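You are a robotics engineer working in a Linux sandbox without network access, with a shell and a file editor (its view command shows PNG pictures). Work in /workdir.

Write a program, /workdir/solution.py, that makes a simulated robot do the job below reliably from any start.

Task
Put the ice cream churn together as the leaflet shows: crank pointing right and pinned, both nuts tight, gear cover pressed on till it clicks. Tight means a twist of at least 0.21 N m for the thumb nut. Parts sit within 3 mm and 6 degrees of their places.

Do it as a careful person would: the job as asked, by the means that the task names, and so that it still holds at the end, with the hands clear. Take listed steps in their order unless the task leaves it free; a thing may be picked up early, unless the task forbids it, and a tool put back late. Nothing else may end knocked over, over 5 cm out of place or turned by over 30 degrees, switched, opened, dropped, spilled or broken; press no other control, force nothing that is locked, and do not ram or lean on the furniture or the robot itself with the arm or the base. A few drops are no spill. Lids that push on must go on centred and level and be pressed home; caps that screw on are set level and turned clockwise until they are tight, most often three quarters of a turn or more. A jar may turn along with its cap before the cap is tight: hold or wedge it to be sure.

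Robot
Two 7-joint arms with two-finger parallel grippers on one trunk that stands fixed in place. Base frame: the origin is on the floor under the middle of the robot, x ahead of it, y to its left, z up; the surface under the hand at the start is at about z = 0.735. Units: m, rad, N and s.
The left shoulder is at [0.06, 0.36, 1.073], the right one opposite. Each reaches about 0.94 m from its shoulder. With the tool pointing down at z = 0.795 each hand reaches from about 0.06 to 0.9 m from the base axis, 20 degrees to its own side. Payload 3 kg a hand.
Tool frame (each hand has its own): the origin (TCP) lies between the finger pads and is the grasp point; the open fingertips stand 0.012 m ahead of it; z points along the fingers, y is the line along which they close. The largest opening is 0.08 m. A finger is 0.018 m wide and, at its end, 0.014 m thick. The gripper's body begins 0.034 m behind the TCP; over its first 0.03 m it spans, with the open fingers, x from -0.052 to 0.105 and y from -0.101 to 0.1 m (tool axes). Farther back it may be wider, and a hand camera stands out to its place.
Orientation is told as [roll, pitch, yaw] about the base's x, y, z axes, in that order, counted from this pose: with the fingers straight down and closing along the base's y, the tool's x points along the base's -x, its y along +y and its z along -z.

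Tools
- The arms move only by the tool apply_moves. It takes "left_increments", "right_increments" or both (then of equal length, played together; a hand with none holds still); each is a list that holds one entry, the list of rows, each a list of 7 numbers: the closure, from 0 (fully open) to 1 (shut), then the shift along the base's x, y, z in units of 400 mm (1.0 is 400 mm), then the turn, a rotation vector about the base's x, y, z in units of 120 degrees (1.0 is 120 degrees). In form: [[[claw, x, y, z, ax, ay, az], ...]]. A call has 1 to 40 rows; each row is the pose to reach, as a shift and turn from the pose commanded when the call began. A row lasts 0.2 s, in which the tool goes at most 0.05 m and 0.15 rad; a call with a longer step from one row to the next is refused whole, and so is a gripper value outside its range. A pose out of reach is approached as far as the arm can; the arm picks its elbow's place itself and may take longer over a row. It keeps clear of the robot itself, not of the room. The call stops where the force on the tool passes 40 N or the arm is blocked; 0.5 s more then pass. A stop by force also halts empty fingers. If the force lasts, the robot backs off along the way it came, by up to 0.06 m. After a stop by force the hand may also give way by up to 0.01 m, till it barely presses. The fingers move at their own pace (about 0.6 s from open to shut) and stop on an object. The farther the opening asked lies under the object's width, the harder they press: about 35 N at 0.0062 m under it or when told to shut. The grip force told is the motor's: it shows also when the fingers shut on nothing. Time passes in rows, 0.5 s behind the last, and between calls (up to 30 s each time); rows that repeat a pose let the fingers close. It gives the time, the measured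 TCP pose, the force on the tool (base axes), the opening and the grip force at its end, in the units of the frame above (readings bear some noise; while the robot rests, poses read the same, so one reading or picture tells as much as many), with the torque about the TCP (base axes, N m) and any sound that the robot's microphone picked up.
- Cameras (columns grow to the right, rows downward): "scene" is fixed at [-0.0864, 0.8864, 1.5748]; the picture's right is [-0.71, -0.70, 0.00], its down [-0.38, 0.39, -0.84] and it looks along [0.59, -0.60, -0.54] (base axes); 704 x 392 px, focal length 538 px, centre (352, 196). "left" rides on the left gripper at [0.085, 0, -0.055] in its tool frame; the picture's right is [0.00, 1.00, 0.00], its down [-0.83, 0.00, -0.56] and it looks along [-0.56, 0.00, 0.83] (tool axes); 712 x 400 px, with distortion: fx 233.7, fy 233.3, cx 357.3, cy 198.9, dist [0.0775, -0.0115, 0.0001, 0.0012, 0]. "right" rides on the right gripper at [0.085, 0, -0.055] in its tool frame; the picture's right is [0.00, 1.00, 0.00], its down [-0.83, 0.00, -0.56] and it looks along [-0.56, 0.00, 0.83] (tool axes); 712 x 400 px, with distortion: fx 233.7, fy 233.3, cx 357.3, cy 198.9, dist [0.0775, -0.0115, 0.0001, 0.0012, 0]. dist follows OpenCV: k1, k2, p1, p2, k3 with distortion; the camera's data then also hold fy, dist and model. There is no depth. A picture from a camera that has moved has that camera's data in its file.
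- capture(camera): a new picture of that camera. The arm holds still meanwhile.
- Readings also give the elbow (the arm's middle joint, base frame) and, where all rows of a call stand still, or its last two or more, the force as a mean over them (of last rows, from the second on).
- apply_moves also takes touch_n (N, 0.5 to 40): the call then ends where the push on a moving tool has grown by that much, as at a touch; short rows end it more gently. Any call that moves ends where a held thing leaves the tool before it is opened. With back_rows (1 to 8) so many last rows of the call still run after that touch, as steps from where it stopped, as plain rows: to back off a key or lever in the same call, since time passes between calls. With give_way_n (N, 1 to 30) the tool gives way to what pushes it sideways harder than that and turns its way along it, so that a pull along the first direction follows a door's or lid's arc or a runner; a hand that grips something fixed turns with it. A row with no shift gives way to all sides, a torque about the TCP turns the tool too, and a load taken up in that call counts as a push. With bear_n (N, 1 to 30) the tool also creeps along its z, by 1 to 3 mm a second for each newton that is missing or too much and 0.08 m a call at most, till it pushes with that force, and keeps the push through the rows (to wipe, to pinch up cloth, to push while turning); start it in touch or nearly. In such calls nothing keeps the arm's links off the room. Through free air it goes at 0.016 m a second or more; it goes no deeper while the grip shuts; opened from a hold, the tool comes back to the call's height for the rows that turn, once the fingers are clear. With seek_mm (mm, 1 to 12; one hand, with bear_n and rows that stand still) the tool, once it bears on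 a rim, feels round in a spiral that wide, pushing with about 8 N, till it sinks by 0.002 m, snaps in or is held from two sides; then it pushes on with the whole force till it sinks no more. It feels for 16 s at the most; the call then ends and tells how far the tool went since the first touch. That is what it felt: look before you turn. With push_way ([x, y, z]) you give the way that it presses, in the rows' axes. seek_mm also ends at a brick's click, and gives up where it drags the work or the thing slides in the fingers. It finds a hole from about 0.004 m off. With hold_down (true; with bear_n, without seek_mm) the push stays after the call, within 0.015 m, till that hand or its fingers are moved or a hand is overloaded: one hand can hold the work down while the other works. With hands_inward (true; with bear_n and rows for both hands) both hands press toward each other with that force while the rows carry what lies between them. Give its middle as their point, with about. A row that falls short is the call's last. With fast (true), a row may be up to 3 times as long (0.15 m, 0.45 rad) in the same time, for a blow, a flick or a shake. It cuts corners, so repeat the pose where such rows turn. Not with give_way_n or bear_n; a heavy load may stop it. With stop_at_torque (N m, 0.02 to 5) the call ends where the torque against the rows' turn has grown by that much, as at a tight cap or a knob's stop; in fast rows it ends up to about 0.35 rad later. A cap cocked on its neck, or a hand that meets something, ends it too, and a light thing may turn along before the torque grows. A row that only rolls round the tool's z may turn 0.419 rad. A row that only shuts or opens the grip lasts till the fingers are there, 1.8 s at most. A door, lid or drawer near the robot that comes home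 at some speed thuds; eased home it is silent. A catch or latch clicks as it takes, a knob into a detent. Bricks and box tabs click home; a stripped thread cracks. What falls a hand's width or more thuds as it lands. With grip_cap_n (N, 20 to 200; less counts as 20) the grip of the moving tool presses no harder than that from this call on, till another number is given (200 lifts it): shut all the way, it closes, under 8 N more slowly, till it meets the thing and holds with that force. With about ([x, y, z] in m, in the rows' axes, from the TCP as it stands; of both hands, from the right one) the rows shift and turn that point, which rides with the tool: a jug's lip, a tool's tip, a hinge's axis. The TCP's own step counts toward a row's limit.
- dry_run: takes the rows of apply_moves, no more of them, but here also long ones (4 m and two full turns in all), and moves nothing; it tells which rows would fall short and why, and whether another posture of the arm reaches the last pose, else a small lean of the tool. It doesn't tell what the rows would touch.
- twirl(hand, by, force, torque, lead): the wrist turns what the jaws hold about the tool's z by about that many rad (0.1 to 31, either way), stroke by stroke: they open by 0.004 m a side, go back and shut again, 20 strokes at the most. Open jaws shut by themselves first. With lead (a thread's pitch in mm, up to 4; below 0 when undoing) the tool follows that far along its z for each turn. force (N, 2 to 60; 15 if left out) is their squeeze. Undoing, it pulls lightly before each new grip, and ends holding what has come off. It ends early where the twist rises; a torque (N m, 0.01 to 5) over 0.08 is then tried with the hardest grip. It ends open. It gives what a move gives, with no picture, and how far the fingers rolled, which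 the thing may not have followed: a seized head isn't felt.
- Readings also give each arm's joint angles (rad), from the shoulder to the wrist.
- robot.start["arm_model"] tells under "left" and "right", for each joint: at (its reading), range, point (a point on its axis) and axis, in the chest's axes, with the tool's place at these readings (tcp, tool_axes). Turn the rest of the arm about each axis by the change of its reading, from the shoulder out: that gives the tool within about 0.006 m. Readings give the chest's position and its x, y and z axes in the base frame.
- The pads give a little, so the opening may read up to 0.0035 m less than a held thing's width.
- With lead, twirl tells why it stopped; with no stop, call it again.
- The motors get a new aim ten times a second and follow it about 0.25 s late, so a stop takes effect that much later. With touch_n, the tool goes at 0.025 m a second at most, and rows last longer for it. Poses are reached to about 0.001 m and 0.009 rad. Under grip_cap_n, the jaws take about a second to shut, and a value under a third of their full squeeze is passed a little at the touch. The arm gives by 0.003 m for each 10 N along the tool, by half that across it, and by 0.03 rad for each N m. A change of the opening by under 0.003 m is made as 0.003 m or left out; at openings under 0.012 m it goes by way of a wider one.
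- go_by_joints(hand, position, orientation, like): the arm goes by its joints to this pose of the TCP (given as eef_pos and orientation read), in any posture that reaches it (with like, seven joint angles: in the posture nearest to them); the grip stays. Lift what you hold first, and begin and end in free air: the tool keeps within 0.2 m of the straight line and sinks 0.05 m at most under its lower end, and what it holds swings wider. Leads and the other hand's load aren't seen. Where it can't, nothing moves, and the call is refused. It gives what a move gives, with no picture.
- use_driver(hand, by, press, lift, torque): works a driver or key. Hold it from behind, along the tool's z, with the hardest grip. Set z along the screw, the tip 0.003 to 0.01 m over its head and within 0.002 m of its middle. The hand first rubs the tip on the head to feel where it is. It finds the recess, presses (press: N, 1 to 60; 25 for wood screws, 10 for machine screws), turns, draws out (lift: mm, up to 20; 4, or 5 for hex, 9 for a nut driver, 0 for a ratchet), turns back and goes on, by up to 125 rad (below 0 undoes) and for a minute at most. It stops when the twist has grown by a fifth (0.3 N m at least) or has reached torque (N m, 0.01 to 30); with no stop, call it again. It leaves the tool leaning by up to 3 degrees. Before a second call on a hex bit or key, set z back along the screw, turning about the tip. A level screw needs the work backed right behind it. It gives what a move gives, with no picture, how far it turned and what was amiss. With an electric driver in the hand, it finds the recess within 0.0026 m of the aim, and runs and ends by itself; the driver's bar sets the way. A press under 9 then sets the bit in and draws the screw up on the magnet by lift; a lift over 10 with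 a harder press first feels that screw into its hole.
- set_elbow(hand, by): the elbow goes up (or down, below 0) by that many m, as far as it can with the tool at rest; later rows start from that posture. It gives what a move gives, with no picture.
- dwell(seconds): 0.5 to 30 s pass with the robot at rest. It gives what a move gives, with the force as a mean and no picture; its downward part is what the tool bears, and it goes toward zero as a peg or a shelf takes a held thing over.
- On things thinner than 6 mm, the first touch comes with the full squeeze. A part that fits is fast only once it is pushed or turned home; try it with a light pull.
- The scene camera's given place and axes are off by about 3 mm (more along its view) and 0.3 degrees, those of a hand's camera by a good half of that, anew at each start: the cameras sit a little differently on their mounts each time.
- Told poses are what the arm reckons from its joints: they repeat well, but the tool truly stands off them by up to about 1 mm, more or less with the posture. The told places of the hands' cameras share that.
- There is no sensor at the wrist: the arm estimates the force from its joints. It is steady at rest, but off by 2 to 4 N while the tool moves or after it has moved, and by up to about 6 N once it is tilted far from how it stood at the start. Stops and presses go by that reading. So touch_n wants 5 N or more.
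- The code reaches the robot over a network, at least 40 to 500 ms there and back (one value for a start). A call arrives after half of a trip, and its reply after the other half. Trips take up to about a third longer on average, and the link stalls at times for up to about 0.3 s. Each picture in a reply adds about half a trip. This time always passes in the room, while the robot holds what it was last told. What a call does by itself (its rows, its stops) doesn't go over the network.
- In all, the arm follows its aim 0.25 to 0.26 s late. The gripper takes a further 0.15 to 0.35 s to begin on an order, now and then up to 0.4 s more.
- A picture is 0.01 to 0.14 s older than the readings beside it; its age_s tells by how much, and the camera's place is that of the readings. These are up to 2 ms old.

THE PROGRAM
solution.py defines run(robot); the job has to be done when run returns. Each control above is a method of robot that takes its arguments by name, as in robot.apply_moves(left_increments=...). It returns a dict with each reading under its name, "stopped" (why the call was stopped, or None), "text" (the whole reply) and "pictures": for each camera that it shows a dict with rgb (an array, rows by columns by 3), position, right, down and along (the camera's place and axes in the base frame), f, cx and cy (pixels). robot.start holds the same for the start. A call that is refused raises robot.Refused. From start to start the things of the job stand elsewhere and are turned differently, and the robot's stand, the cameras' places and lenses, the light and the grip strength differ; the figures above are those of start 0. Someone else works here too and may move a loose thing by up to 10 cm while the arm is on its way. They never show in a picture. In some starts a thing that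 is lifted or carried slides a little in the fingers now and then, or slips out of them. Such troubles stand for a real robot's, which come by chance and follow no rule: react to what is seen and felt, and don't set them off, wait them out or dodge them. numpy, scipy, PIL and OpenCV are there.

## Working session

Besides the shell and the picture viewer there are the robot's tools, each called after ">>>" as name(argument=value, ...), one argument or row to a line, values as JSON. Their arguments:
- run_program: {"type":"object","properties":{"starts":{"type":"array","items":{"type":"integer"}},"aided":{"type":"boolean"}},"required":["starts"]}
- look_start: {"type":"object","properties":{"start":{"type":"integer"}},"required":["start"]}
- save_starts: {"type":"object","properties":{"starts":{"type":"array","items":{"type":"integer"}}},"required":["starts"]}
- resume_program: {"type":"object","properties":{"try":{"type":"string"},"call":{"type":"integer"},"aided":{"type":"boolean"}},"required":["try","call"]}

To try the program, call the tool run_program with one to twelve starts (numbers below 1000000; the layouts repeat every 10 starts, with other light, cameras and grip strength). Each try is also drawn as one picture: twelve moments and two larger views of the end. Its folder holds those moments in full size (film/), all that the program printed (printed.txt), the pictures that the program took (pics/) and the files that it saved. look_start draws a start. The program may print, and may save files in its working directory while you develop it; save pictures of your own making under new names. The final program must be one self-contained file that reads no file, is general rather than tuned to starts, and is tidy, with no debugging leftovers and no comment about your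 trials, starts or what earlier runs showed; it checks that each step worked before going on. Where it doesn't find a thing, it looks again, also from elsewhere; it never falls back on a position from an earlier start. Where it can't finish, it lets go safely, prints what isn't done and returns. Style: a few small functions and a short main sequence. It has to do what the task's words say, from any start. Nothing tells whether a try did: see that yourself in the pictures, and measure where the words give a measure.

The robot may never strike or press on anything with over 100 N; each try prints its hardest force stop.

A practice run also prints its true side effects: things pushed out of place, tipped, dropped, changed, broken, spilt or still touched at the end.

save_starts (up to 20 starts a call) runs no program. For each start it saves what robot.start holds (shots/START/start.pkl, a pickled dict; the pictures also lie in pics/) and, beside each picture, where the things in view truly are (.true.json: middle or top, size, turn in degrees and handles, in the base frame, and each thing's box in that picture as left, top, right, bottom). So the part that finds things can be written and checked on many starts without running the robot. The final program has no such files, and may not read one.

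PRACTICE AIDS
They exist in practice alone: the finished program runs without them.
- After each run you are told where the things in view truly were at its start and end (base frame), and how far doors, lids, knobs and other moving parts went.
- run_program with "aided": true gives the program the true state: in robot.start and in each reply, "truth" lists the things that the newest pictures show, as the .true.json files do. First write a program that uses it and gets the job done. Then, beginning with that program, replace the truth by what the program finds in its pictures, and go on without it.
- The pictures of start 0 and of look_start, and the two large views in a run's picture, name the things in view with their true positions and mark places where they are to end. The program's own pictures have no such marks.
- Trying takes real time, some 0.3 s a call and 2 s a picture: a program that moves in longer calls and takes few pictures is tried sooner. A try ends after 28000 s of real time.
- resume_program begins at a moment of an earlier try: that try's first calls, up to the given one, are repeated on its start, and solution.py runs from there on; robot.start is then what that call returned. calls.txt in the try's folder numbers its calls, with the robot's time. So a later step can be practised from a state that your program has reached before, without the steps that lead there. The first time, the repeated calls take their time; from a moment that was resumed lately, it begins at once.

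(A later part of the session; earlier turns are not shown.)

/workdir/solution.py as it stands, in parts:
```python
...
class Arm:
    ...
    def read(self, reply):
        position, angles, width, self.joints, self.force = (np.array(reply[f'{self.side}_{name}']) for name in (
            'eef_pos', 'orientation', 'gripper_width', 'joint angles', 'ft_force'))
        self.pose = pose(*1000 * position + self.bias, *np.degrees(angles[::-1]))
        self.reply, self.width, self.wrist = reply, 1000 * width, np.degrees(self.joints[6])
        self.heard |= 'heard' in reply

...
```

```bash
cd /workdir; cat src/e_plan.py src/f_bench.py
```

```text
# ---------------------------------------------------------------- planning

PICK_GAP, PUT_GAP = 16, 6  # by how much the jaws stand wider than the part
DEPTHS = [(0, 3, 0), (0, 8, 0.2), (5, 8, 3), (-5, 8, 3)]  # the TCP's x and z from the pinch, and what that costs


@cache
def hand_points(width, gap, finger_room, hand_room):
    """Points round the hand and all that its fingers sweep, with that much room beside the fingers and round the rest."""
    tips = fingers(min(80, width + gap)).skin(2.5, finger_room)[0]
    tips = tips[(np.abs(tips[:, 1]) > min(80, width + gap) / 2 + 4) & (tips[:, 2] > -12.1)]
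    closed = fingers(width + 3).skin(2.5)[0]
    body, normals = HAND.skin(7, hand_room)
    return np.asfortranarray(np.vstack([tips, closed[closed[:, 2] < 10], body[normals[:, 2] < 0.5]]), np.float32)


@cache
def grips_on(part):
    """The hand's poses on a part that keep clear of it, at any lean and depth; their widths; their costs."""
    found = []
    for (pinch, width, cost), lean, flip, (x, z, more) in product(part.pinches, range(-180, 180, 6), (0, 180), DEPTHS):
        G = pinch @ pose(pitch=lean) @ pose(x, 0, z, flip)
        hits, grazes = (part.shape.meets(moved(G, hand_points(width, PICK_GAP, room, 3))) for room in (0, 2))
        if not hits:
            found.append((G, width, cost + more + 4 * grazes))
    return [np.array(column) for column in zip(*found)]


class Relief:
    """The heights of things over the table, on a grid of 2 mm."""

    def __init__(self, bodies):
        self.top = np.full(700 * 900, TABLE + 0.5, np.float32)
        for shape, T in bodies:
            np.maximum.at(self.top, *self.cells(T, shape.cloud))
        self.points = cKDTree(np.vstack([moved(T, shape.cloud[::7]) for shape, T in bodies]))

    @staticmethod
    def cells(T, points):
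        x, y, z = T[:3, :3].astype(np.float32) @ points.T + T[:3, 3:].astype(np.float32)
        return (x / 2).astype(np.int32) * 900 + (y / 2 + 450).astype(np.int32), z

    def clearance(self, T, points):
        """How far the points could sink."""
        cells, heights = self.cells(T, points)
        return (heights - self.top.take(cells, mode='clip')).min()

    def tallest(self, T, points):
        """The greatest height over or under the points."""
        return self.top.take(self.cells(T, points)[0], mode='clip').max() - TABLE

    def strain(self, arm, H):
        """What it costs an arm to stand at these poses; infinite also where its wrist would hit."""
        costs = arm.strain(H)
        room = self.points.query(arm.wrist_balls(H[costs < np.inf]), distance_upper_bound=90)[0].min(axis=1)
        costs[costs < np.inf] += np.where(room < 70, np.inf, (90 - room).clip(0) / 15)
        return costs

    def risk(self, H, width, gap):
        """What it costs to lower a hand to this pose: nothing with room to spare, infinite if it would hit."""
        poses = [H, above(H, 40)] if abs(H[2, 1]) > 0.1 else [H]
        for cost, rooms in ((np.inf, (0, 4)), (2, (2, 8)), (0.7, (4, 14))):
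            if any(self.clearance(T, hand_points(width, gap, *rooms)) < 0 for T in poses):
                return cost
        return 0


@dataclass
class Plan:
    arm: Arm
    grip: np.ndarray  # the hand's pose on the part
    width: float      # between the fingers
    end: np.ndarray   # the part's pose where it goes
    final: bool       # whether that is its seat


class Planner:
    """Chooses the arm and the grip for a part's next move."""

    def __init__(self, arms, part, obstacles):
        self.arms, self.part, self.relief = arms, part, Relief(obstacles)
        self.grips, self.widths, self.costs = grips_on(part)
        self.picks = self.stances(part.pose @ part.turns(), PICK_GAP)
        if self.relief.tallest(part.pose, part.shape.cloud) > 112:  # it would catch under the churn
            self.picks += np.inf
        for H in part.balked[1:]:
            turns = inv(H) @ part.pose @ part.turns()[:, None, None] @ self.grips
            self.picks += 3 * (np.trace(turns, axis1=-2, axis2=-1) > 3.7)

    def stances(self, places, gap):
        """The costs of holding the part at these poses, by place, arm and grip."""
        hands = places[:, None] @ self.grips
        costs = np.stack([self.relief.strain(arm, hands) for arm in self.arms], 1) + self.costs / 2
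        for place, grip in np.argwhere(np.isfinite(costs).any(axis=1)):
            costs[place, :, grip] += self.relief.risk(hands[place, grip], self.widths[grip], gap)
        return costs

    def best(self, ends, puts, finals):
        """The cheapest move to one of the ends, of which so many are the seat; None if there is none."""
        total = self.picks.min(axis=0) + puts.min(axis=0)
        arm, grip = np.unravel_index(total.argmin(), total.shape)
        if total[arm, grip] < np.inf:
            turn, end = self.part.turns()[self.picks[:, arm, grip].argmin()], puts[:, arm, grip].argmin()
            return Plan(self.arms[arm], turn @ self.grips[grip], self.widths[grip], ends[end] @ inv(turn), end < finals)

    @cached_property
    def seats(self):
        home, out = (self.part.target(off) @ self.part.turns() for off in (0, np.linalg.norm(self.part.entry)))
        return home, np.maximum(self.stances(home, PUT_GAP), self.stances(out, PUT_GAP))

    def layovers(self, spots):
        """Poses in which the part can be let go at the spots, the costs of that, and of taking it up as it then lies."""
        places = [(T @ pose(yaw=yaw), cost) for T, cost in spots for yaw in range(0, 360, 30)]
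        places, costs = (np.array(column) for column in zip(*places))
        ends, puts, picks, halo = [], [], {}, self.part.shape.skin(5, 8)[0]
        for (pitch, roll), tilt in [(rest, 0) for rest in self.part.rests] + [self.part.sway] * bool(self.part.sway):
            ends.append(places @ self.part.shape.resting(pitch + tilt, roll))
            stances = self.stances(ends[-1], PICK_GAP)
            stances[[self.relief.tallest(T, halo) > 1 for T in ends[-1]]] = np.inf
            puts.append((stances + costs[:, None, None] + bool(pitch) + 2 * bool(tilt), picks.setdefault((pitch, roll), stances)))
        return np.concatenate(ends), *np.concatenate(puts, axis=1)

    def aside(self, spots):
        return self.best(*self.layovers(spots)[:2], 0) if spots else None

    def direct(self):
        return self.best(*self.seats, len(self.seats[0]))

    def roundabout(self, spots):
        """The first of up to four moves that take the part to its seat by way of the table."""
        if not spots or self.picks.min() == np.inf:
            return None
        (seats, mounts), (ends, puts, picks) = self.seats, self.layovers(spots)
        onward = mounts.min(axis=0)
        for _ in range(3):
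            via = puts + 4 + (picks + onward).min(axis=(1, 2), keepdims=True)
            onward = np.minimum(onward, via.min(axis=0))
        return self.best(np.concatenate([seats, ends]), np.concatenate([mounts, via]), len(seats))


def outline(bodies):
    return np.vstack([moved(T, shape.cloud[::5])[:, :2] for shape, T in bodies])


def gaps(bodies, spots):
    """How far each of the spots is from the nearest of the bodies, seen from above."""
    return cKDTree(outline(bodies)).query(spots)[0]


def crowding(obstacles, part, spots):
    """The room that a part has at each of the spots, and what it costs to have it there."""
    rooms = gaps(obstacles, spots) - (part.shape.high - part.shape.low).max() / 2
    return rooms, (90 - rooms).clip(0) / 25 + (np.abs(spots[:, 0] - 735) - 60).clip(0) / 75


def free_spots(obstacles, part):
    """A few places on the table with room round them, each with its cost."""
    spots, found = np.array(list(product(range(600, 851, 25), range(-400, 551, 25)))), []
    rooms, costs = crowding(obstacles, part, spots)
    costs += np.linalg.norm(spots - part.middle[:2], axis=1) / 150
    for i in np.argsort(costs):
        if rooms[i] > 15 and len(found) < 6 and all(np.linalg.norm(spots[i] - T[:2, 3]) > 80 for T, _ in found):
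            found.append((pose(*spots[i], TABLE), costs[i]))
    return found


def open_ways(obstacles, part):
    """The shifts along the table that take a part past its neighbours, each with the cost of where it ends."""
    points = moved(part.pose, part.shape.cloud[::9])
    near = cKDTree(np.vstack([moved(T, shape.cloud) for shape, T in obstacles]))
    for heading, length in product(range(0, 360, 15), (35, 70, 110)):
        shift = length * pose(yaw=heading)[:3, 0]
        touching = [np.isfinite(near.query(points + share * shift, distance_upper_bound=4)[0]).sum() for share in (0, 0.3, 0.6, 1)]
        if max(touching) == touching[0] and (points + shift)[:, 0].min() > NEAR + 25:
            yield shift, crowding(obstacles, part, (part.middle + shift)[None, :2])[1][0]


def presses(arms, part):
    """Ways to press on a low part near its middle with shut fingers: the cost, the arm and the hand's pose."""
    own, hand, shut = Relief([part.body]), HAND.skin(7, 4)[0], fingers(0).cloud
    tips, middle = shut[shut[:, 2] < -4], moved(part.pose, part.shape.cloud).mean(axis=0)
    axes = part.pose[:3, [0, 1] if abs(part.pose[2, 2]) > 0.9 else [2]].T  # so that it won't roll away
    for axis, share, yaw, lean in product(axes, np.arange(-3, 4) / 10, range(0, 360, 30), range(-48, 49, 12)):
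        H = pose(*(middle + share * part.shape.size * axis)[:2], 0, yaw, lean) @ pose(z=12)
        H[2, 3] -= own.clearance(H, tips)
        if 3 < moved(H, tips)[:, 2].min() - TABLE < 80 and min(own.clearance(H, shut), own.clearance(H, hand)) > -1:
            yield from ((10 * abs(share) + arm.strain(H) / 4, arm, H) for arm in arms if arm.strain(H) < np.inf)


def drags(arms, obstacles, part):
    """Ways to slide a part along the table under a fingertip: the cost, the arm, the hand's start and the shift."""
    relief, hand = Relief(obstacles), hand_points(0, 0, 2, 8)

    def free(arm, *path):
        return relief.strain(arm, np.array(path)).max() < np.inf and all(relief.clearance(H, hand) > 0 for H in path)

    starts = sorted((start for start in presses(arms, part) if free(*start[1:])), key=itemgetter(0))
    for (shift, cost), (more, arm, H) in product(open_ways(obstacles, part), starts[:50]):
        if free(arm, *(pose(*share * shift) @ H for share in (0.3, 0.7, 1))):
            yield cost + more, arm, H, shift


def tugs(arms, obstacles, tub, goal):
    """Ways to slide the tub to a goal by its rim or an ear: the cost, the arm, the grip and its width."""
    relief, shift = Relief(obstacles), goal[:2, 3] - tub.pose[:2, 3]
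    turn = np.radians(yaw_of(goal) - yaw_of(tub.pose))
    holds = [(pose(yaw=a) @ pose(82, 0, 108), 14) for a in range(0, 360, 5)] + [(pose(0, y, 133), 58) for y in (97, -97)]
    for arm, (hold, width), flip in product(arms, holds, (90, -90)):
        grip = hold @ pose(yaw=flip)
        lever = (tub.pose @ grip)[:2, 3] - tub.pose[:2, 3]
        twist = abs(lever[0] * shift[1] - lever[1] * shift[0] - 60 ** 2 * turn) - 0.2 * lever @ shift  # the grip takes little
        cost = arm.strain(tub.pose @ grip) + arm.strain(goal @ grip) + relief.risk(tub.pose @ grip, width, PICK_GAP)
        if cost < np.inf:
            yield twist / 200 + cost, arm, grip, width


# ---------------------------------------------------------------- what stands where

class Bench:
    def __init__(self):
        self.parts, self.leaflet, self.holder = churn(), Part('leaflet', LEAFLET), Part('holder', HOLDER, 0)
        self.tub, self.dasher, self.pin = self.parts[0], self.parts[2], self.parts[-1]

    def bodies(self, *but):
        known = [p for p in [*self.parts, self.holder] if not (self.tub if p.mounted else p).lost]
        return [p.body for p in known if p not in but]

    def obstacles(self, *but):
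        """What the hands keep clear of: the churn too while it is lost."""
        more = [self.leaflet] * (not self.leaflet.lost) + self.whole(self.tub) * self.tub.lost
        return self.bodies(*but) + [p.body for p in more if p.local is not None]

    def whole(self, part):
        """A part with all that is mounted on it."""
        return [part] + [p for p in self.parts if p.mounted and part is self.tub]

    def loose(self):
        return [p for p in self.parts if not p.base and not p.lost]

    def missing(self):
        return sorted((p for p in self.parts if p.lost), key=lambda p: -p.shape.size)

    def movable(self):
        """What may be set aside; the pin stays in its holder, as it can't stand alone."""
        return [p for p in self.loose() if p is not self.tub and not (p is self.pin and p.pose[2, 2] > 0.9)]

    def prefer_upright(self, part):
        """Lets a like part that stands go first."""
        for twin in self.loose():
            if twin.shape is part.shape and twin.pose[2, 2] > part.pose[2, 2] + 0.1:
                part.local, part.figure, twin.local, twin.figure = twin.local, twin.figure, part.local, part.figure

    def ranges(self, part, rest, near):
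        """The lowest and the highest x, y and yaw of each stretch of the table in which a part is looked for."""
        turn = {TUB: 100, LEAFLET: 45}.get(part.shape, 360)
        table = (NEAR, RIGHT, -turn), (FAR, LEFT, turn)

        def around(point, reach):
            return np.clip([(*point[:2] - reach, -turn), (*point[:2] + reach, turn)], *table)

        if part is self.pin and rest == UPRIGHT and not self.holder.lost:
            return [around(self.holder.middle, 2)]
        if near is not None:
            return [around(near, 40)]
        return [table, around(part.middle, 150)] if part.tumbled else [table]

    def find(self, part, views, near=None):
        """Searches the table, or the place round a point, for a part in the ways in which it may lie."""
        part.lost, found, last = True, [], part.local
        others, least = self.bodies(), 0.05 if part is self.tub else 0.25  # what is in the tub hides its colours
        masks = [view.open_pixels(others) for view in views]

        def weigh(figure, place):
            part.pose, wide = figure.at(place), 1.5 + figure.radius / 25
            motion, quality = fit([p.body for p in self.whole(part)], views, pose(*place[:2], TABLE),
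                                  (wide, wide, 0, 0, 0, 4), others)
            place, part.local = figure.place(motion @ part.pose), last
            score = figure.score(place[None], views, masks)[0][0]
            if quality > 0.36 and score > least:
                found.append((quality + score, figure, place))

        for rest in {UPRIGHT, *part.rests * part.tumbled}:
            figure = Figure(part.shape, part.period, *rest)
            for low, high in self.ranges(part, rest, near):
                places = figure.search(views, masks, low, high)
                for place in places[figure.score(places, views, masks)[0] > least - 0.03]:
                    weigh(figure, place)
        if found:
            _, figure, place = max(found, key=itemgetter(0))
            for turn in (-18, -9, 9, 18) * bool(figure.period):
                weigh(figure, place + (0, 0, turn))
            _, part.figure, place = max(found, key=itemgetter(0))
            part.pose, part.lost = part.figure.at(place), False
            if part is self.pin and self.holder.lost:
                self.holder.pose, self.holder.lost = part.pose, False

    def check(self, view):
        """Marks the loose parts as lost that the view shows to be gone from their places; tells whether any are."""
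        loose = self.loose()
        for part in loose:
            things = self.whole(part)
            others = self.bodies(*things)
            score, shown = part.figure.score(part.figure.place(part.pose)[None], [view], [view.open_pixels(others)])
            if shown > 0.4 and score < 0.15 and unit(view.eye - part.middle)[2] > 0.3:
                if fit([p.body for p in things], [view], part.pose, (1, 1, 0, 0, 0, 0), others)[1] < 0.35:
                    part.lose()
        return any(part.lost for part in loose)

    def measure(self, part, views, spread):
        """Refines a part's pose, within a spread along and about the room's axes; tells how well its edges fit."""
        motion, quality = fit([part.body], views, pose(*part.middle), spread, self.bodies(part))
        part.pose = motion @ part.pose
        return quality

    def measure_lean(self, part, views):
        """Lets a part lean on something where the views show that to fit clearly better."""
        flat, leaning = (fit([part.body], views, pose(*part.middle), spread, self.bodies(part))
                         for spread in ((1, 1, 0, 0, 0, 2), (2, 2, 3, 7, 7, 3)))
        leans = leaning[1] > flat[1] + 0.1 and leaning[0][2, 2] < np.cos(np.radians(4))
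        part.pose = (leaning if leans else flat)[0] @ part.pose

    def sits_level(self, frame, view):
        """Whether the frame lies flat on the tub's ears, rather than tipped on their near edges."""
        frame.settle()
        motion, _ = fit([frame.body], [view], frame.pose @ pose(-26), (1, 1, 0, 0, 3, 1.5), self.bodies(frame))
        frame.pose = motion @ frame.pose
        return motion[2, 2] > np.cos(np.radians(2))

    def measure_turn(self, part, views, yaws, within):
        """Turns a part by that one of the angles at which its edges within a distance of its top fit best."""
        top, others = part.pose @ pose(z=part.shape.high[2]), self.bodies(part)
        part.pose = max((part.pose @ pose(yaw=a) for a in yaws),
                        key=lambda T: fit([(part.shape, T)], views, top, (0.3, 0.3, 0, 0, 0, 1), others, within)[1])

    def measure_churn(self, view, part):
        """Refines where the tub and all that is on it stand, from the edges near a part's seat."""
        built, centre = self.whole(self.tub), pose(*part.target()[:3, 3])
        motion, quality = fit([p.body for p in built], [view], centre, (2, 2, 0.6, 0, 0, 1), self.bodies(*built),
                              max(60, 15 + part.shape.size))
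        if quality < 0.3:
            self.tub.lose()
            raise Setback('the churn is not where it was')
        self.tub.pose = self.tub.figure.at(self.tub.figure.place(motion @ self.tub.pose))

    def measure_held(self, part, view):
        """Follows a held part that has slid or swung a little between the fingers; tells how well its edges fit."""
        swing = min(1, part.shape.size / 120) ** 2 * np.array([1, 3.5, 2.5])  # small parts hardly swing
        still, slid = (fit([part.body], [view], part.base.pose, spread, self.bodies(part))
                       for spread in ((0.4, 0.2, 0.4, 0, 0.3, 0.3), (1.2, 0.4, 3, *swing)))
        motion, quality = slid if slid[1] > still[1] + 0.08 else still
        part.pose = motion @ part.pose
        return quality
```

```bash
cd /workdir; cat src/g_job.py
```

```text
# ---------------------------------------------------------------- the job

WORK_SPOT = pose(722, 80, TABLE)  # where both arms reach all over the tub
LOOKOUTS = [[pose(600, 400, 1000), pose(790, 280, 1000), pose(600, -60, 1000), pose(790, -200, 1000)],
            [pose(700, 520, 1000, -40), pose(780, 100, 1020, 40), pose(560, 200, 1000), pose(700, -380, 1000, 40),
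             pose(780, -10, 1020, -40), pose(560, -220, 1000)]]
MISSES = [(0, 0, 0), (0, 0, 0), (1.3, 0, 1), (-1.3, 0, -1), (0, 1.3, 0), (0, -1.3, 0), *product((2, -2), (2, -2), [0])]
THREAD, NUT_TRAVEL, NUT_TORQUE = 1.25, 7.5, 0.35


class Job:
    def __init__(self, robot):
        self.arms, self.bench = [Arm(robot, 'left'), Arm(robot, 'right')], Bench()
        self.taken_at = None

    # -------- moving and looking

    def travel(self, arm, goal):
        """Sends the other arm home, then goes over the goal; an empty arm whose elbow has swung out goes by its home."""
        for one in sorted(self.arms, key=lambda one: one is arm):
            twisted = one.opening > 0 and np.abs(one.joints[[0, 2]]).max() > 1.2
            if twisted or one is not arm and apart(one.aim, one.home)[0] > 5:
                self.cruise(one, one.home)
            if twisted:
                one.untwist()
        self.cruise(arm, goal)

    def cruise(self, arm, goal):
        """Rises, with its load, clear of all that stands, and goes over the goal."""
        parts = [p for p in self.bench.parts if p.local is not None]
        held = [p for p in parts if p.base is arm]
        points = np.vstack([hand_points(80, 0, 0, 4)] + [moved(p.local, p.shape.cloud) for p in held])
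        depths = [-(points @ H[2, :3]).min() for H in [arm.aim, *arm.path(goal)]]
        depths += [p.droop for p in held if p.pose[2, 2] < 0.9]
        tops = [moved(p.pose, p.shape.cloud)[:, 2].max() for p in parts if p not in held]
        height = max(tops + [TABLE + 150]) + 14 + max(depths)
        if arm.aim[2, 3] < height:
            arm.rise(height - arm.aim[2, 3], 25)
        arm.go(pose(z=max(0, height - goal[2, 3])) @ goal, 35)

    def easiest(self, hands):
        """The arm, and the one of these poses, that go together best."""
        return min(product(self.arms, hands), key=lambda pair: pair[0].strain(pair[1]))

    def look(self, arm):
        """A picture that shows nothing to have moved."""
        view = arm.look()
        if self.bench.check(view):
            raise Setback('something has been moved')
        return view

    def close_views(self, point, height):
        """Pictures of a point from three sides, with the hand at that height or as near to it as there is room."""
        arm, relief, views = self.arms[int(point[1] < 50)], Relief(self.bench.obstacles()), []
        arm.opening = 80
        for turn in (-70, 0, 70):
            H = arm.drawn_in(pose(*point[:2], height, arm.bearing(pose(*point)) + turn - 20 * arm.sign) @ pose(-25))
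            while relief.risk(pose(z=-15) @ H, 80, 0):
                H = pose(z=15) @ H
            self.travel(arm, H)
            arm.go(H, 15)
            views.append(arm.look())
        return views

    def seek(self, part):
        """Looks closely for a part near the place where it is thought to be."""
        part.lose()
        views = self.close_views(part.middle, TABLE + part.shape.high[2] + 55)
        self.bench.find(part, views, part.middle)
        if not part.lost:
            self.bench.measure_lean(part, views)

    def survey(self):
        """Looks over the table, and again from elsewhere, till no part is lost."""
        bench, views = self.bench, []
        for lookouts in LOOKOUTS:
            for H in lookouts if bench.missing() else ():
                arm = self.arms[int(H[1, 3] < 50)]
                arm.opening = 80
                self.travel(arm, H)
                views.append(arm.look())
                bench.check(views[-1])
            missing = bench.missing()
            for part in missing + [bench.leaflet] * bench.leaflet.lost:
                bench.find(part, views)
            for part in missing:
                if part.tumbled and not part.lost and part is not bench.tub:
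                    self.seek(part)

    # -------- taking and putting

    def approach(self, arm, part, grip):
        """Brings the open fingers round the part, measuring it on the way."""
        planned, H, turn = part.pose, part.pose @ grip, 2 * bool(part.figure.period)
        self.travel(arm, arm.drawn_in(pose(*H[:2, 3], TABLE + 200, yaw_of(H))))
        views = [self.look(arm)]
        self.bench.measure(part, views, (2, 2, 0, 0, 0, turn))
        self.cruise(arm, above(part.pose @ grip, 40))
        arm.go(above(part.pose @ grip, 40), 15)
        views.append(self.look(arm))
        if self.bench.measure(part, views, (1, 1, 0, 0, 0, turn)) < 0.35:
            part.lose()
        if part.shape is GEAR and part.figure.period < 360:
            self.bench.measure_turn(part, views[-1:], (0, 22.5, -22.5, 45), 7)  # its square bore, by whole teeth
        if part.lost or np.any(np.array(apart(planned, part.pose)) > (6, 10)):
            raise Setback(f'the {part.name} does not lie as planned')
        arm.go(above(part.pose @ grip, 22), 9)
        arm.lower(part.pose @ grip)

    def take(self, part, plan):
        arm = plan.arm
        arm.opening = min(80, plan.width + PICK_GAP)
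        part.balked += (part.pose @ plan.grip,)
        self.approach(arm, part, plan.grip)
        arm.set_jaws(0)
        if abs(arm.width - plan.width) > 3:
            part.lose()
            raise Setback(f'the {part.name} is not in the grip')
        self.taken_at, part.balked = arm.aim, ()
        part.hand_to(arm)
        part.local[1, 3] -= (part.local @ plan.grip)[1, 3]  # the closing fingers have centred it
        arm.rise(25, 6)

    def hover(self, part, place):
        """Brings the held part to a pose; gives a picture from there, which tells how it now lies in the hand."""
        arm = part.base
        arm.go(place @ inv(part.local), 15)
        view = arm.look()
        self.must_hold(part)
        if self.bench.measure_held(part, view) < 0.27:
            raise Setback(f'the {part.name} has swung in the fingers')
        return view

    @staticmethod
    def must_hold(part):
        if part.base.width < 3:
            raise Setback(f'the {part.name} has slipped')

    @staticmethod
    def let_go(part, base):
        arm = part.base
        arm.move(arm.pose, 4)
        part.hand_to(base)
        arm.set_jaws(arm.width + PUT_GAP)
        arm.go(above(arm.aim, 30), 8)

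    def put_down(self, part, H):
        """Lowers the hand toward a pose till the part that it holds stands on the table, and looks how it lies then."""
        arm = part.base
        self.travel(arm, H)
        self.must_hold(part)
        arm.go(pose(z=max(20, TABLE + part.droop + 12 - H[2, 3])) @ H, 15)
        for _ in range(3):
            if arm.pose[2, 3] > H[2, 3] + 4:
                arm.move(pose(z=-6) @ H, 2.5, touch_n=6)
        self.let_go(part, None)
        self.seek(part)

    # -------- making room

    def drag(self, part, arm, start, shift):
        """Presses on a part and slides it along the table."""
        part.lose()
        arm.opening = 3
        self.travel(arm, start)
        arm.go(pose(z=25) @ start, 15)
        arm.move(pose(z=-8) @ start, 3, touch_n=6)
        arm.bear(-UP, 12)
        arm.move(pose(*shift) @ arm.pose, 5, bear_n=12, push_way=[0, 0, -1])
        arm.aim = arm.pose
        arm.rise(30, 8)
        part.pose = pose(*shift) @ part.pose
        self.seek(part)

    def pull(self, goals, costs):
        """Slides the tub to that one of the goals that costs least, together with the way to get it there."""
        tub, obstacles = self.bench.tub, self.bench.obstacles()
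        ways = [(cost + more, goal, *way) for goal, cost in zip(goals, costs)
                for more, *way in tugs(self.arms, obstacles, tub, goal)]
        if not ways:
            tub.lose()
            raise Setback('the tub is out of reach')
        _, goal, arm, grip, width = min(ways, key=itemgetter(0))
        arm.opening = width + PICK_GAP
        self.approach(arm, tub, grip)
        tub.lose()
        arm.set_jaws(0)
        arm.go(goal @ grip, 6)
        arm.set_jaws(width + PICK_GAP)
        arm.rise(70, 12)

    def pull_off(self, part):
        """Slides the churn away from a part, and as little as may be into other things."""
        churn = self.bench.whole(self.bench.tub)
        goals = np.array([churn[0].pose @ pose(*70 * pose(yaw=a)[:3, 0]) for a in range(0, 360, 30)])
        own, rest = (gaps(bodies, goals[:, :2, 3]) for bodies in ([part.body], self.bench.obstacles(part, *churn)))
        self.pull(goals, (2 * (116 - rest).clip(0) - own) / 5)

    def dislodge(self, part, neighbours=()):
        """Frees a part that can't be taken up: drags it or one of its neighbours, or slides the churn away."""
        for one in (part, *neighbours):
            ways = list(drags(self.arms, self.bench.obstacles(one), one))
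            if ways:
                return self.drag(one, *min(ways, key=itemgetter(0))[1:])
        if gaps([p.body for p in self.bench.whole(self.bench.tub)], outline([part.body])).min() > 70:
            part.lose()
            raise Setback(f'no way to get at the {part.name}')
        self.pull_off(part)

    def set_aside(self, part, *taken):
        """Moves a part to a free spot that is clear of the (shape, pose) pairs too; tells whether there was a way."""
        obstacles = self.bench.obstacles(part)
        plan = Planner(self.arms, part, obstacles).aside(free_spots([*obstacles, *taken], part))
        if plan:
            self.take(part, plan)
            self.put_down(part, plan.end @ plan.grip)
        return bool(plan)

    def next_move(self, part, *without):
        planner = Planner(self.arms, part, self.bench.obstacles(part, *without))
        return planner.direct() or planner.roundabout(free_spots(self.bench.obstacles(part), part))

    def make_room(self, part):
        """Moves what keeps the hands from a part's seat or from the part."""
        if Planner(self.arms, part, self.bench.obstacles(part)).seats[1].min() == np.inf and not self.fetch():
            return
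        near, stuck = sorted(set(self.bench.movable()) - {part}, key=lambda p: np.linalg.norm(p.middle - part.middle)), []
        for neighbour in near[:3]:
            plan = self.next_move(part, neighbour)
            if plan and self.set_aside(neighbour, (HAND, part.pose @ plan.grip), (HAND, plan.end @ plan.grip)):
                return
            stuck += [neighbour] * bool(plan)
        self.dislodge(part, stuck)

    # -------- the steps

    def fetch(self):
        """Slides the tub to where it is worked on, after clearing its way; tells whether it is there."""
        tub = self.bench.tub
        if apart(tub.pose, WORK_SPOT)[0] < 12:
            return True
        way = np.linspace(tub.pose[:3, 3], WORK_SPOT[:3, 3], 5)
        for part in self.bench.movable():
            if gaps([part.body], way[1:, :2]).min() < 116:
                if not self.set_aside(part, *[(TUB, pose(*p, yaw_of(tub.pose))) for p in way]):
                    self.dislodge(part)
                return False
        self.pull([WORK_SPOT], [0])

    def mount(self, part):
        """Makes one move that brings a part nearer to its seat; tells whether it sits there."""
        if part.lost:
            return self.inspect(part, self.close_views(part.target()[:3, 3], TABLE + 220))
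        self.bench.prefer_upright(part)
        plan = self.next_move(part)
        if not plan:
            return self.make_room(part)
        turn = inv(part.target()) @ plan.end
        if part.shape is FRAME and plan.final:
            self.centre_shaft(part)
        self.take(part, plan)
        return self.insert(part, turn) if plan.final else self.put_down(part, plan.end @ plan.grip)

    def centre_shaft(self, frame):
        """Pinches the dasher's shaft square and into the tub's middle, so that the frame won't rest on its shoulder."""
        tub, dasher = self.bench.tub, self.bench.dasher
        for yaw in (0, 90):
            arm, H = self.easiest(tub.pose @ np.array([pose(z=144, yaw=a) for a in (yaw, yaw + 180)]))
            arm.opening, grip = 22, inv(tub.pose) @ H
            self.travel(arm, H)
            arm.go(pose(z=35) @ H, 15)
            self.bench.measure_churn(arm.look(), frame)
            arm.lower(tub.pose @ pose(yaw=wrap(yaw_of(dasher.pose) - yaw_of(tub.pose), 90)) @ grip)
            arm.set_jaws(0)
            arm.go(tub.pose @ grip, 4)
            arm.set_jaws(22)
            arm.rise(30, 8)
            dasher.pose = tub.pose @ pose(z=dasher.pose[2, 3] - TABLE)

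    def insert(self, part, turn):
        """Brings the held part gently to its seat; where it catches, it looks and aims anew."""
        arm, depth = part.base, np.linalg.norm(part.entry)
        self.travel(arm, part.target(depth) @ turn @ inv(part.local))
        for x, y, yaw in MISSES:
            self.bench.measure_churn(self.hover(part, pose(z=22) @ part.target(depth) @ turn), part)
            miss = pose(0, x, y) if part.entry[0] else pose(x, y, 0, 180 * yaw / part.shape.size)
            grip, arm.heard = miss @ turn @ inv(part.local), False
            arm.go(part.target(depth + 3) @ grip, 4)
            arm.move(part.target(-4) @ grip, 1 + depth / 70, touch_n=6)
            if self.push_home(part) and self.release(part):
                return True
            arm.go(part.target(depth + 3) @ grip, 3)
        self.bench.tub.lose()
        raise Setback(f'the {part.name} does not go in')

    def push_home(self, part):
        """Pushes lightly and gives way sideways while the part gets on; tells whether it is home."""
        arm, way, short = part.base, (part.target() - part.target(1))[:3, 3], np.inf
        while part.short() < short - 1 and short > 1:
            short = part.short()
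            self.must_hold(part)
            arm.bear(way, 8, give_way_n=1.5)
        if part.shape is not COVER or part.short() > part.catch:
            return part.short() < part.catch and apart(part.pose, part.target())[0] < part.catch + 5
        for force in (20, 30, 30):
            if not arm.heard:
                arm.bear(way, force)
        return arm.heard

    def release(self, part):
        """Lets go of a part on its seat and looks at it; takes the frame again if that has come to rest cocked."""
        arm, H = part.base, part.base.pose
        self.let_go(part, part.parent)
        view = arm.look()
        if part.shape is not FRAME or self.bench.sits_level(part, view):
            return self.inspect(part, [view])
        arm.lower(H)
        arm.set_jaws(0)
        part.hand_to(arm)
        return False

    def inspect(self, part, views):
        """Makes sure by pictures that the part sits on its seat."""
        dropped = part.lost
        part.settle()
        if dropped and part.shape is DASHER:
            self.bench.measure_turn(part, views, range(-45, 45, 3), 70)
        if self.bench.measure(part, views, (0.7, 0.7, 0, 0, 0, 1.5 * bool(part.period))) < (0.45 if dropped else 0.3):
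            part.lose()
            raise Setback(f'the {part.name} is not on its seat')
        return True

    def tighten(self, nut):
        """Runs the nut down its stud, and then on with the hardest squeeze till the twist rises or the pads slip."""
        arm, H = self.easiest(pose(*nut.pose[:3, 3] + 17 * UP) @ nut.turns())
        arm.opening, lowest, hard_calls = 43, nut.seat[2, 3] - NUT_TRAVEL, 0
        self.travel(arm, H)
        for _ in range(9):
            arm.go(pose(z=30) @ H, 8)
            view = arm.look()
            self.bench.measure_churn(view, nut)
            if self.bench.measure(nut, [view], (0.2, 0.2, 3, 0, 0, 0)) < 0.3:
                nut.lose()
                break
            down = nut.local[2, 3] < lowest + 1.5
            arm.lower(pose(*nut.pose[:3, 3] + 17 * UP, yaw_of(H)))
            stop = arm.twirl(by=31, lead=THREAD, torque=NUT_TORQUE, force=60 if down else 15)
            run = THREAD * abs(arm.reply['fingers rolled']) / 2 / np.pi
            nut.local = pose(*nut.seat[:2, 3], max(lowest, nut.local[2, 3] - run))
            arm.rise(30, 8)
            hard_calls += down
            if down and 'twist' in stop or hard_calls > 1:
                return True
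        raise Setback('the nut does not go down')

    def advance(self, part):
        """Does the next thing that a part needs; tells whether it is done."""
        if part is self.bench.tub:
            return self.fetch()
        return (part.mounted or self.mount(part)) and (part.shape is not NUT or self.tighten(part))

    # -------- setbacks

    def recover(self):
        """Empties the hands: what is still held goes back to where it was taken, what has slipped is lost."""
        for part in self.bench.parts:
            if part.base in self.arms:
                with suppress(Setback):
                    part.base.set_jaws(0)
                    self.must_hold(part)
                    self.put_down(part, self.taken_at)
            if part.base in self.arms:
                part.lose()
        for arm in self.arms:
            if arm.opening == 0:
                arm.set_jaws(arm.width + 10)

    def achieve(self, part):
        """Works on a part till it is done; tells whether it is."""
        for _ in range(20):
            try:
                self.survey()
                if self.bench.tub.lost:
                    raise Setback('the tub is nowhere to be seen')
                if self.advance(part):
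                    return True
            except Setback as setback:
                print(f'{part.name}: {setback}')
                self.recover()
        return False

    def park(self):
        for arm in self.arms:
            with suppress(Setback):
                self.cruise(arm, arm.home)


def run(robot):
    job = Job(robot)
    parts = job.bench.parts
    for i, part in enumerate(parts):
        if not job.achieve(part):
            print('Not done:', ', '.join(p.name for p in parts[i:]))
            break
    job.park()
```

```bash
cd /workdir; cp -r src /tmp/src_ctx10a; cat src/*.py > solution.py; python -c "import ast,sys; ast.parse(open('solution.py').read())"; cat dev/mk.sh; ls dev; wc solution.py
```

```text
#!/bin/bash
cd /workdir; cat src/*.py dev/aid.py - > solution.py
aid.py
base0.py
base1.py
bundle.py
c1.py
cal.py
camtools.py
drop.py
ed.py
exp.py
f1.py
h1.py
h2.py
h3.py
ls.py
ls2.py
lv.py
map.py
mc.py
mcl.py
mk.sh
mont.py
near.py
off.py
p1.py
p2.py
res.sh
sc.py
shapes0.py
shots.py
slips.py
st.py
sum.py
sv.py
t1.py
t2.py
t3.py
t4.py
t5.py
t6.py
t7.py
t8.py
tail.sh
tr.py
vt.py
x1.py
 1529  9628 76206 solution.py
```

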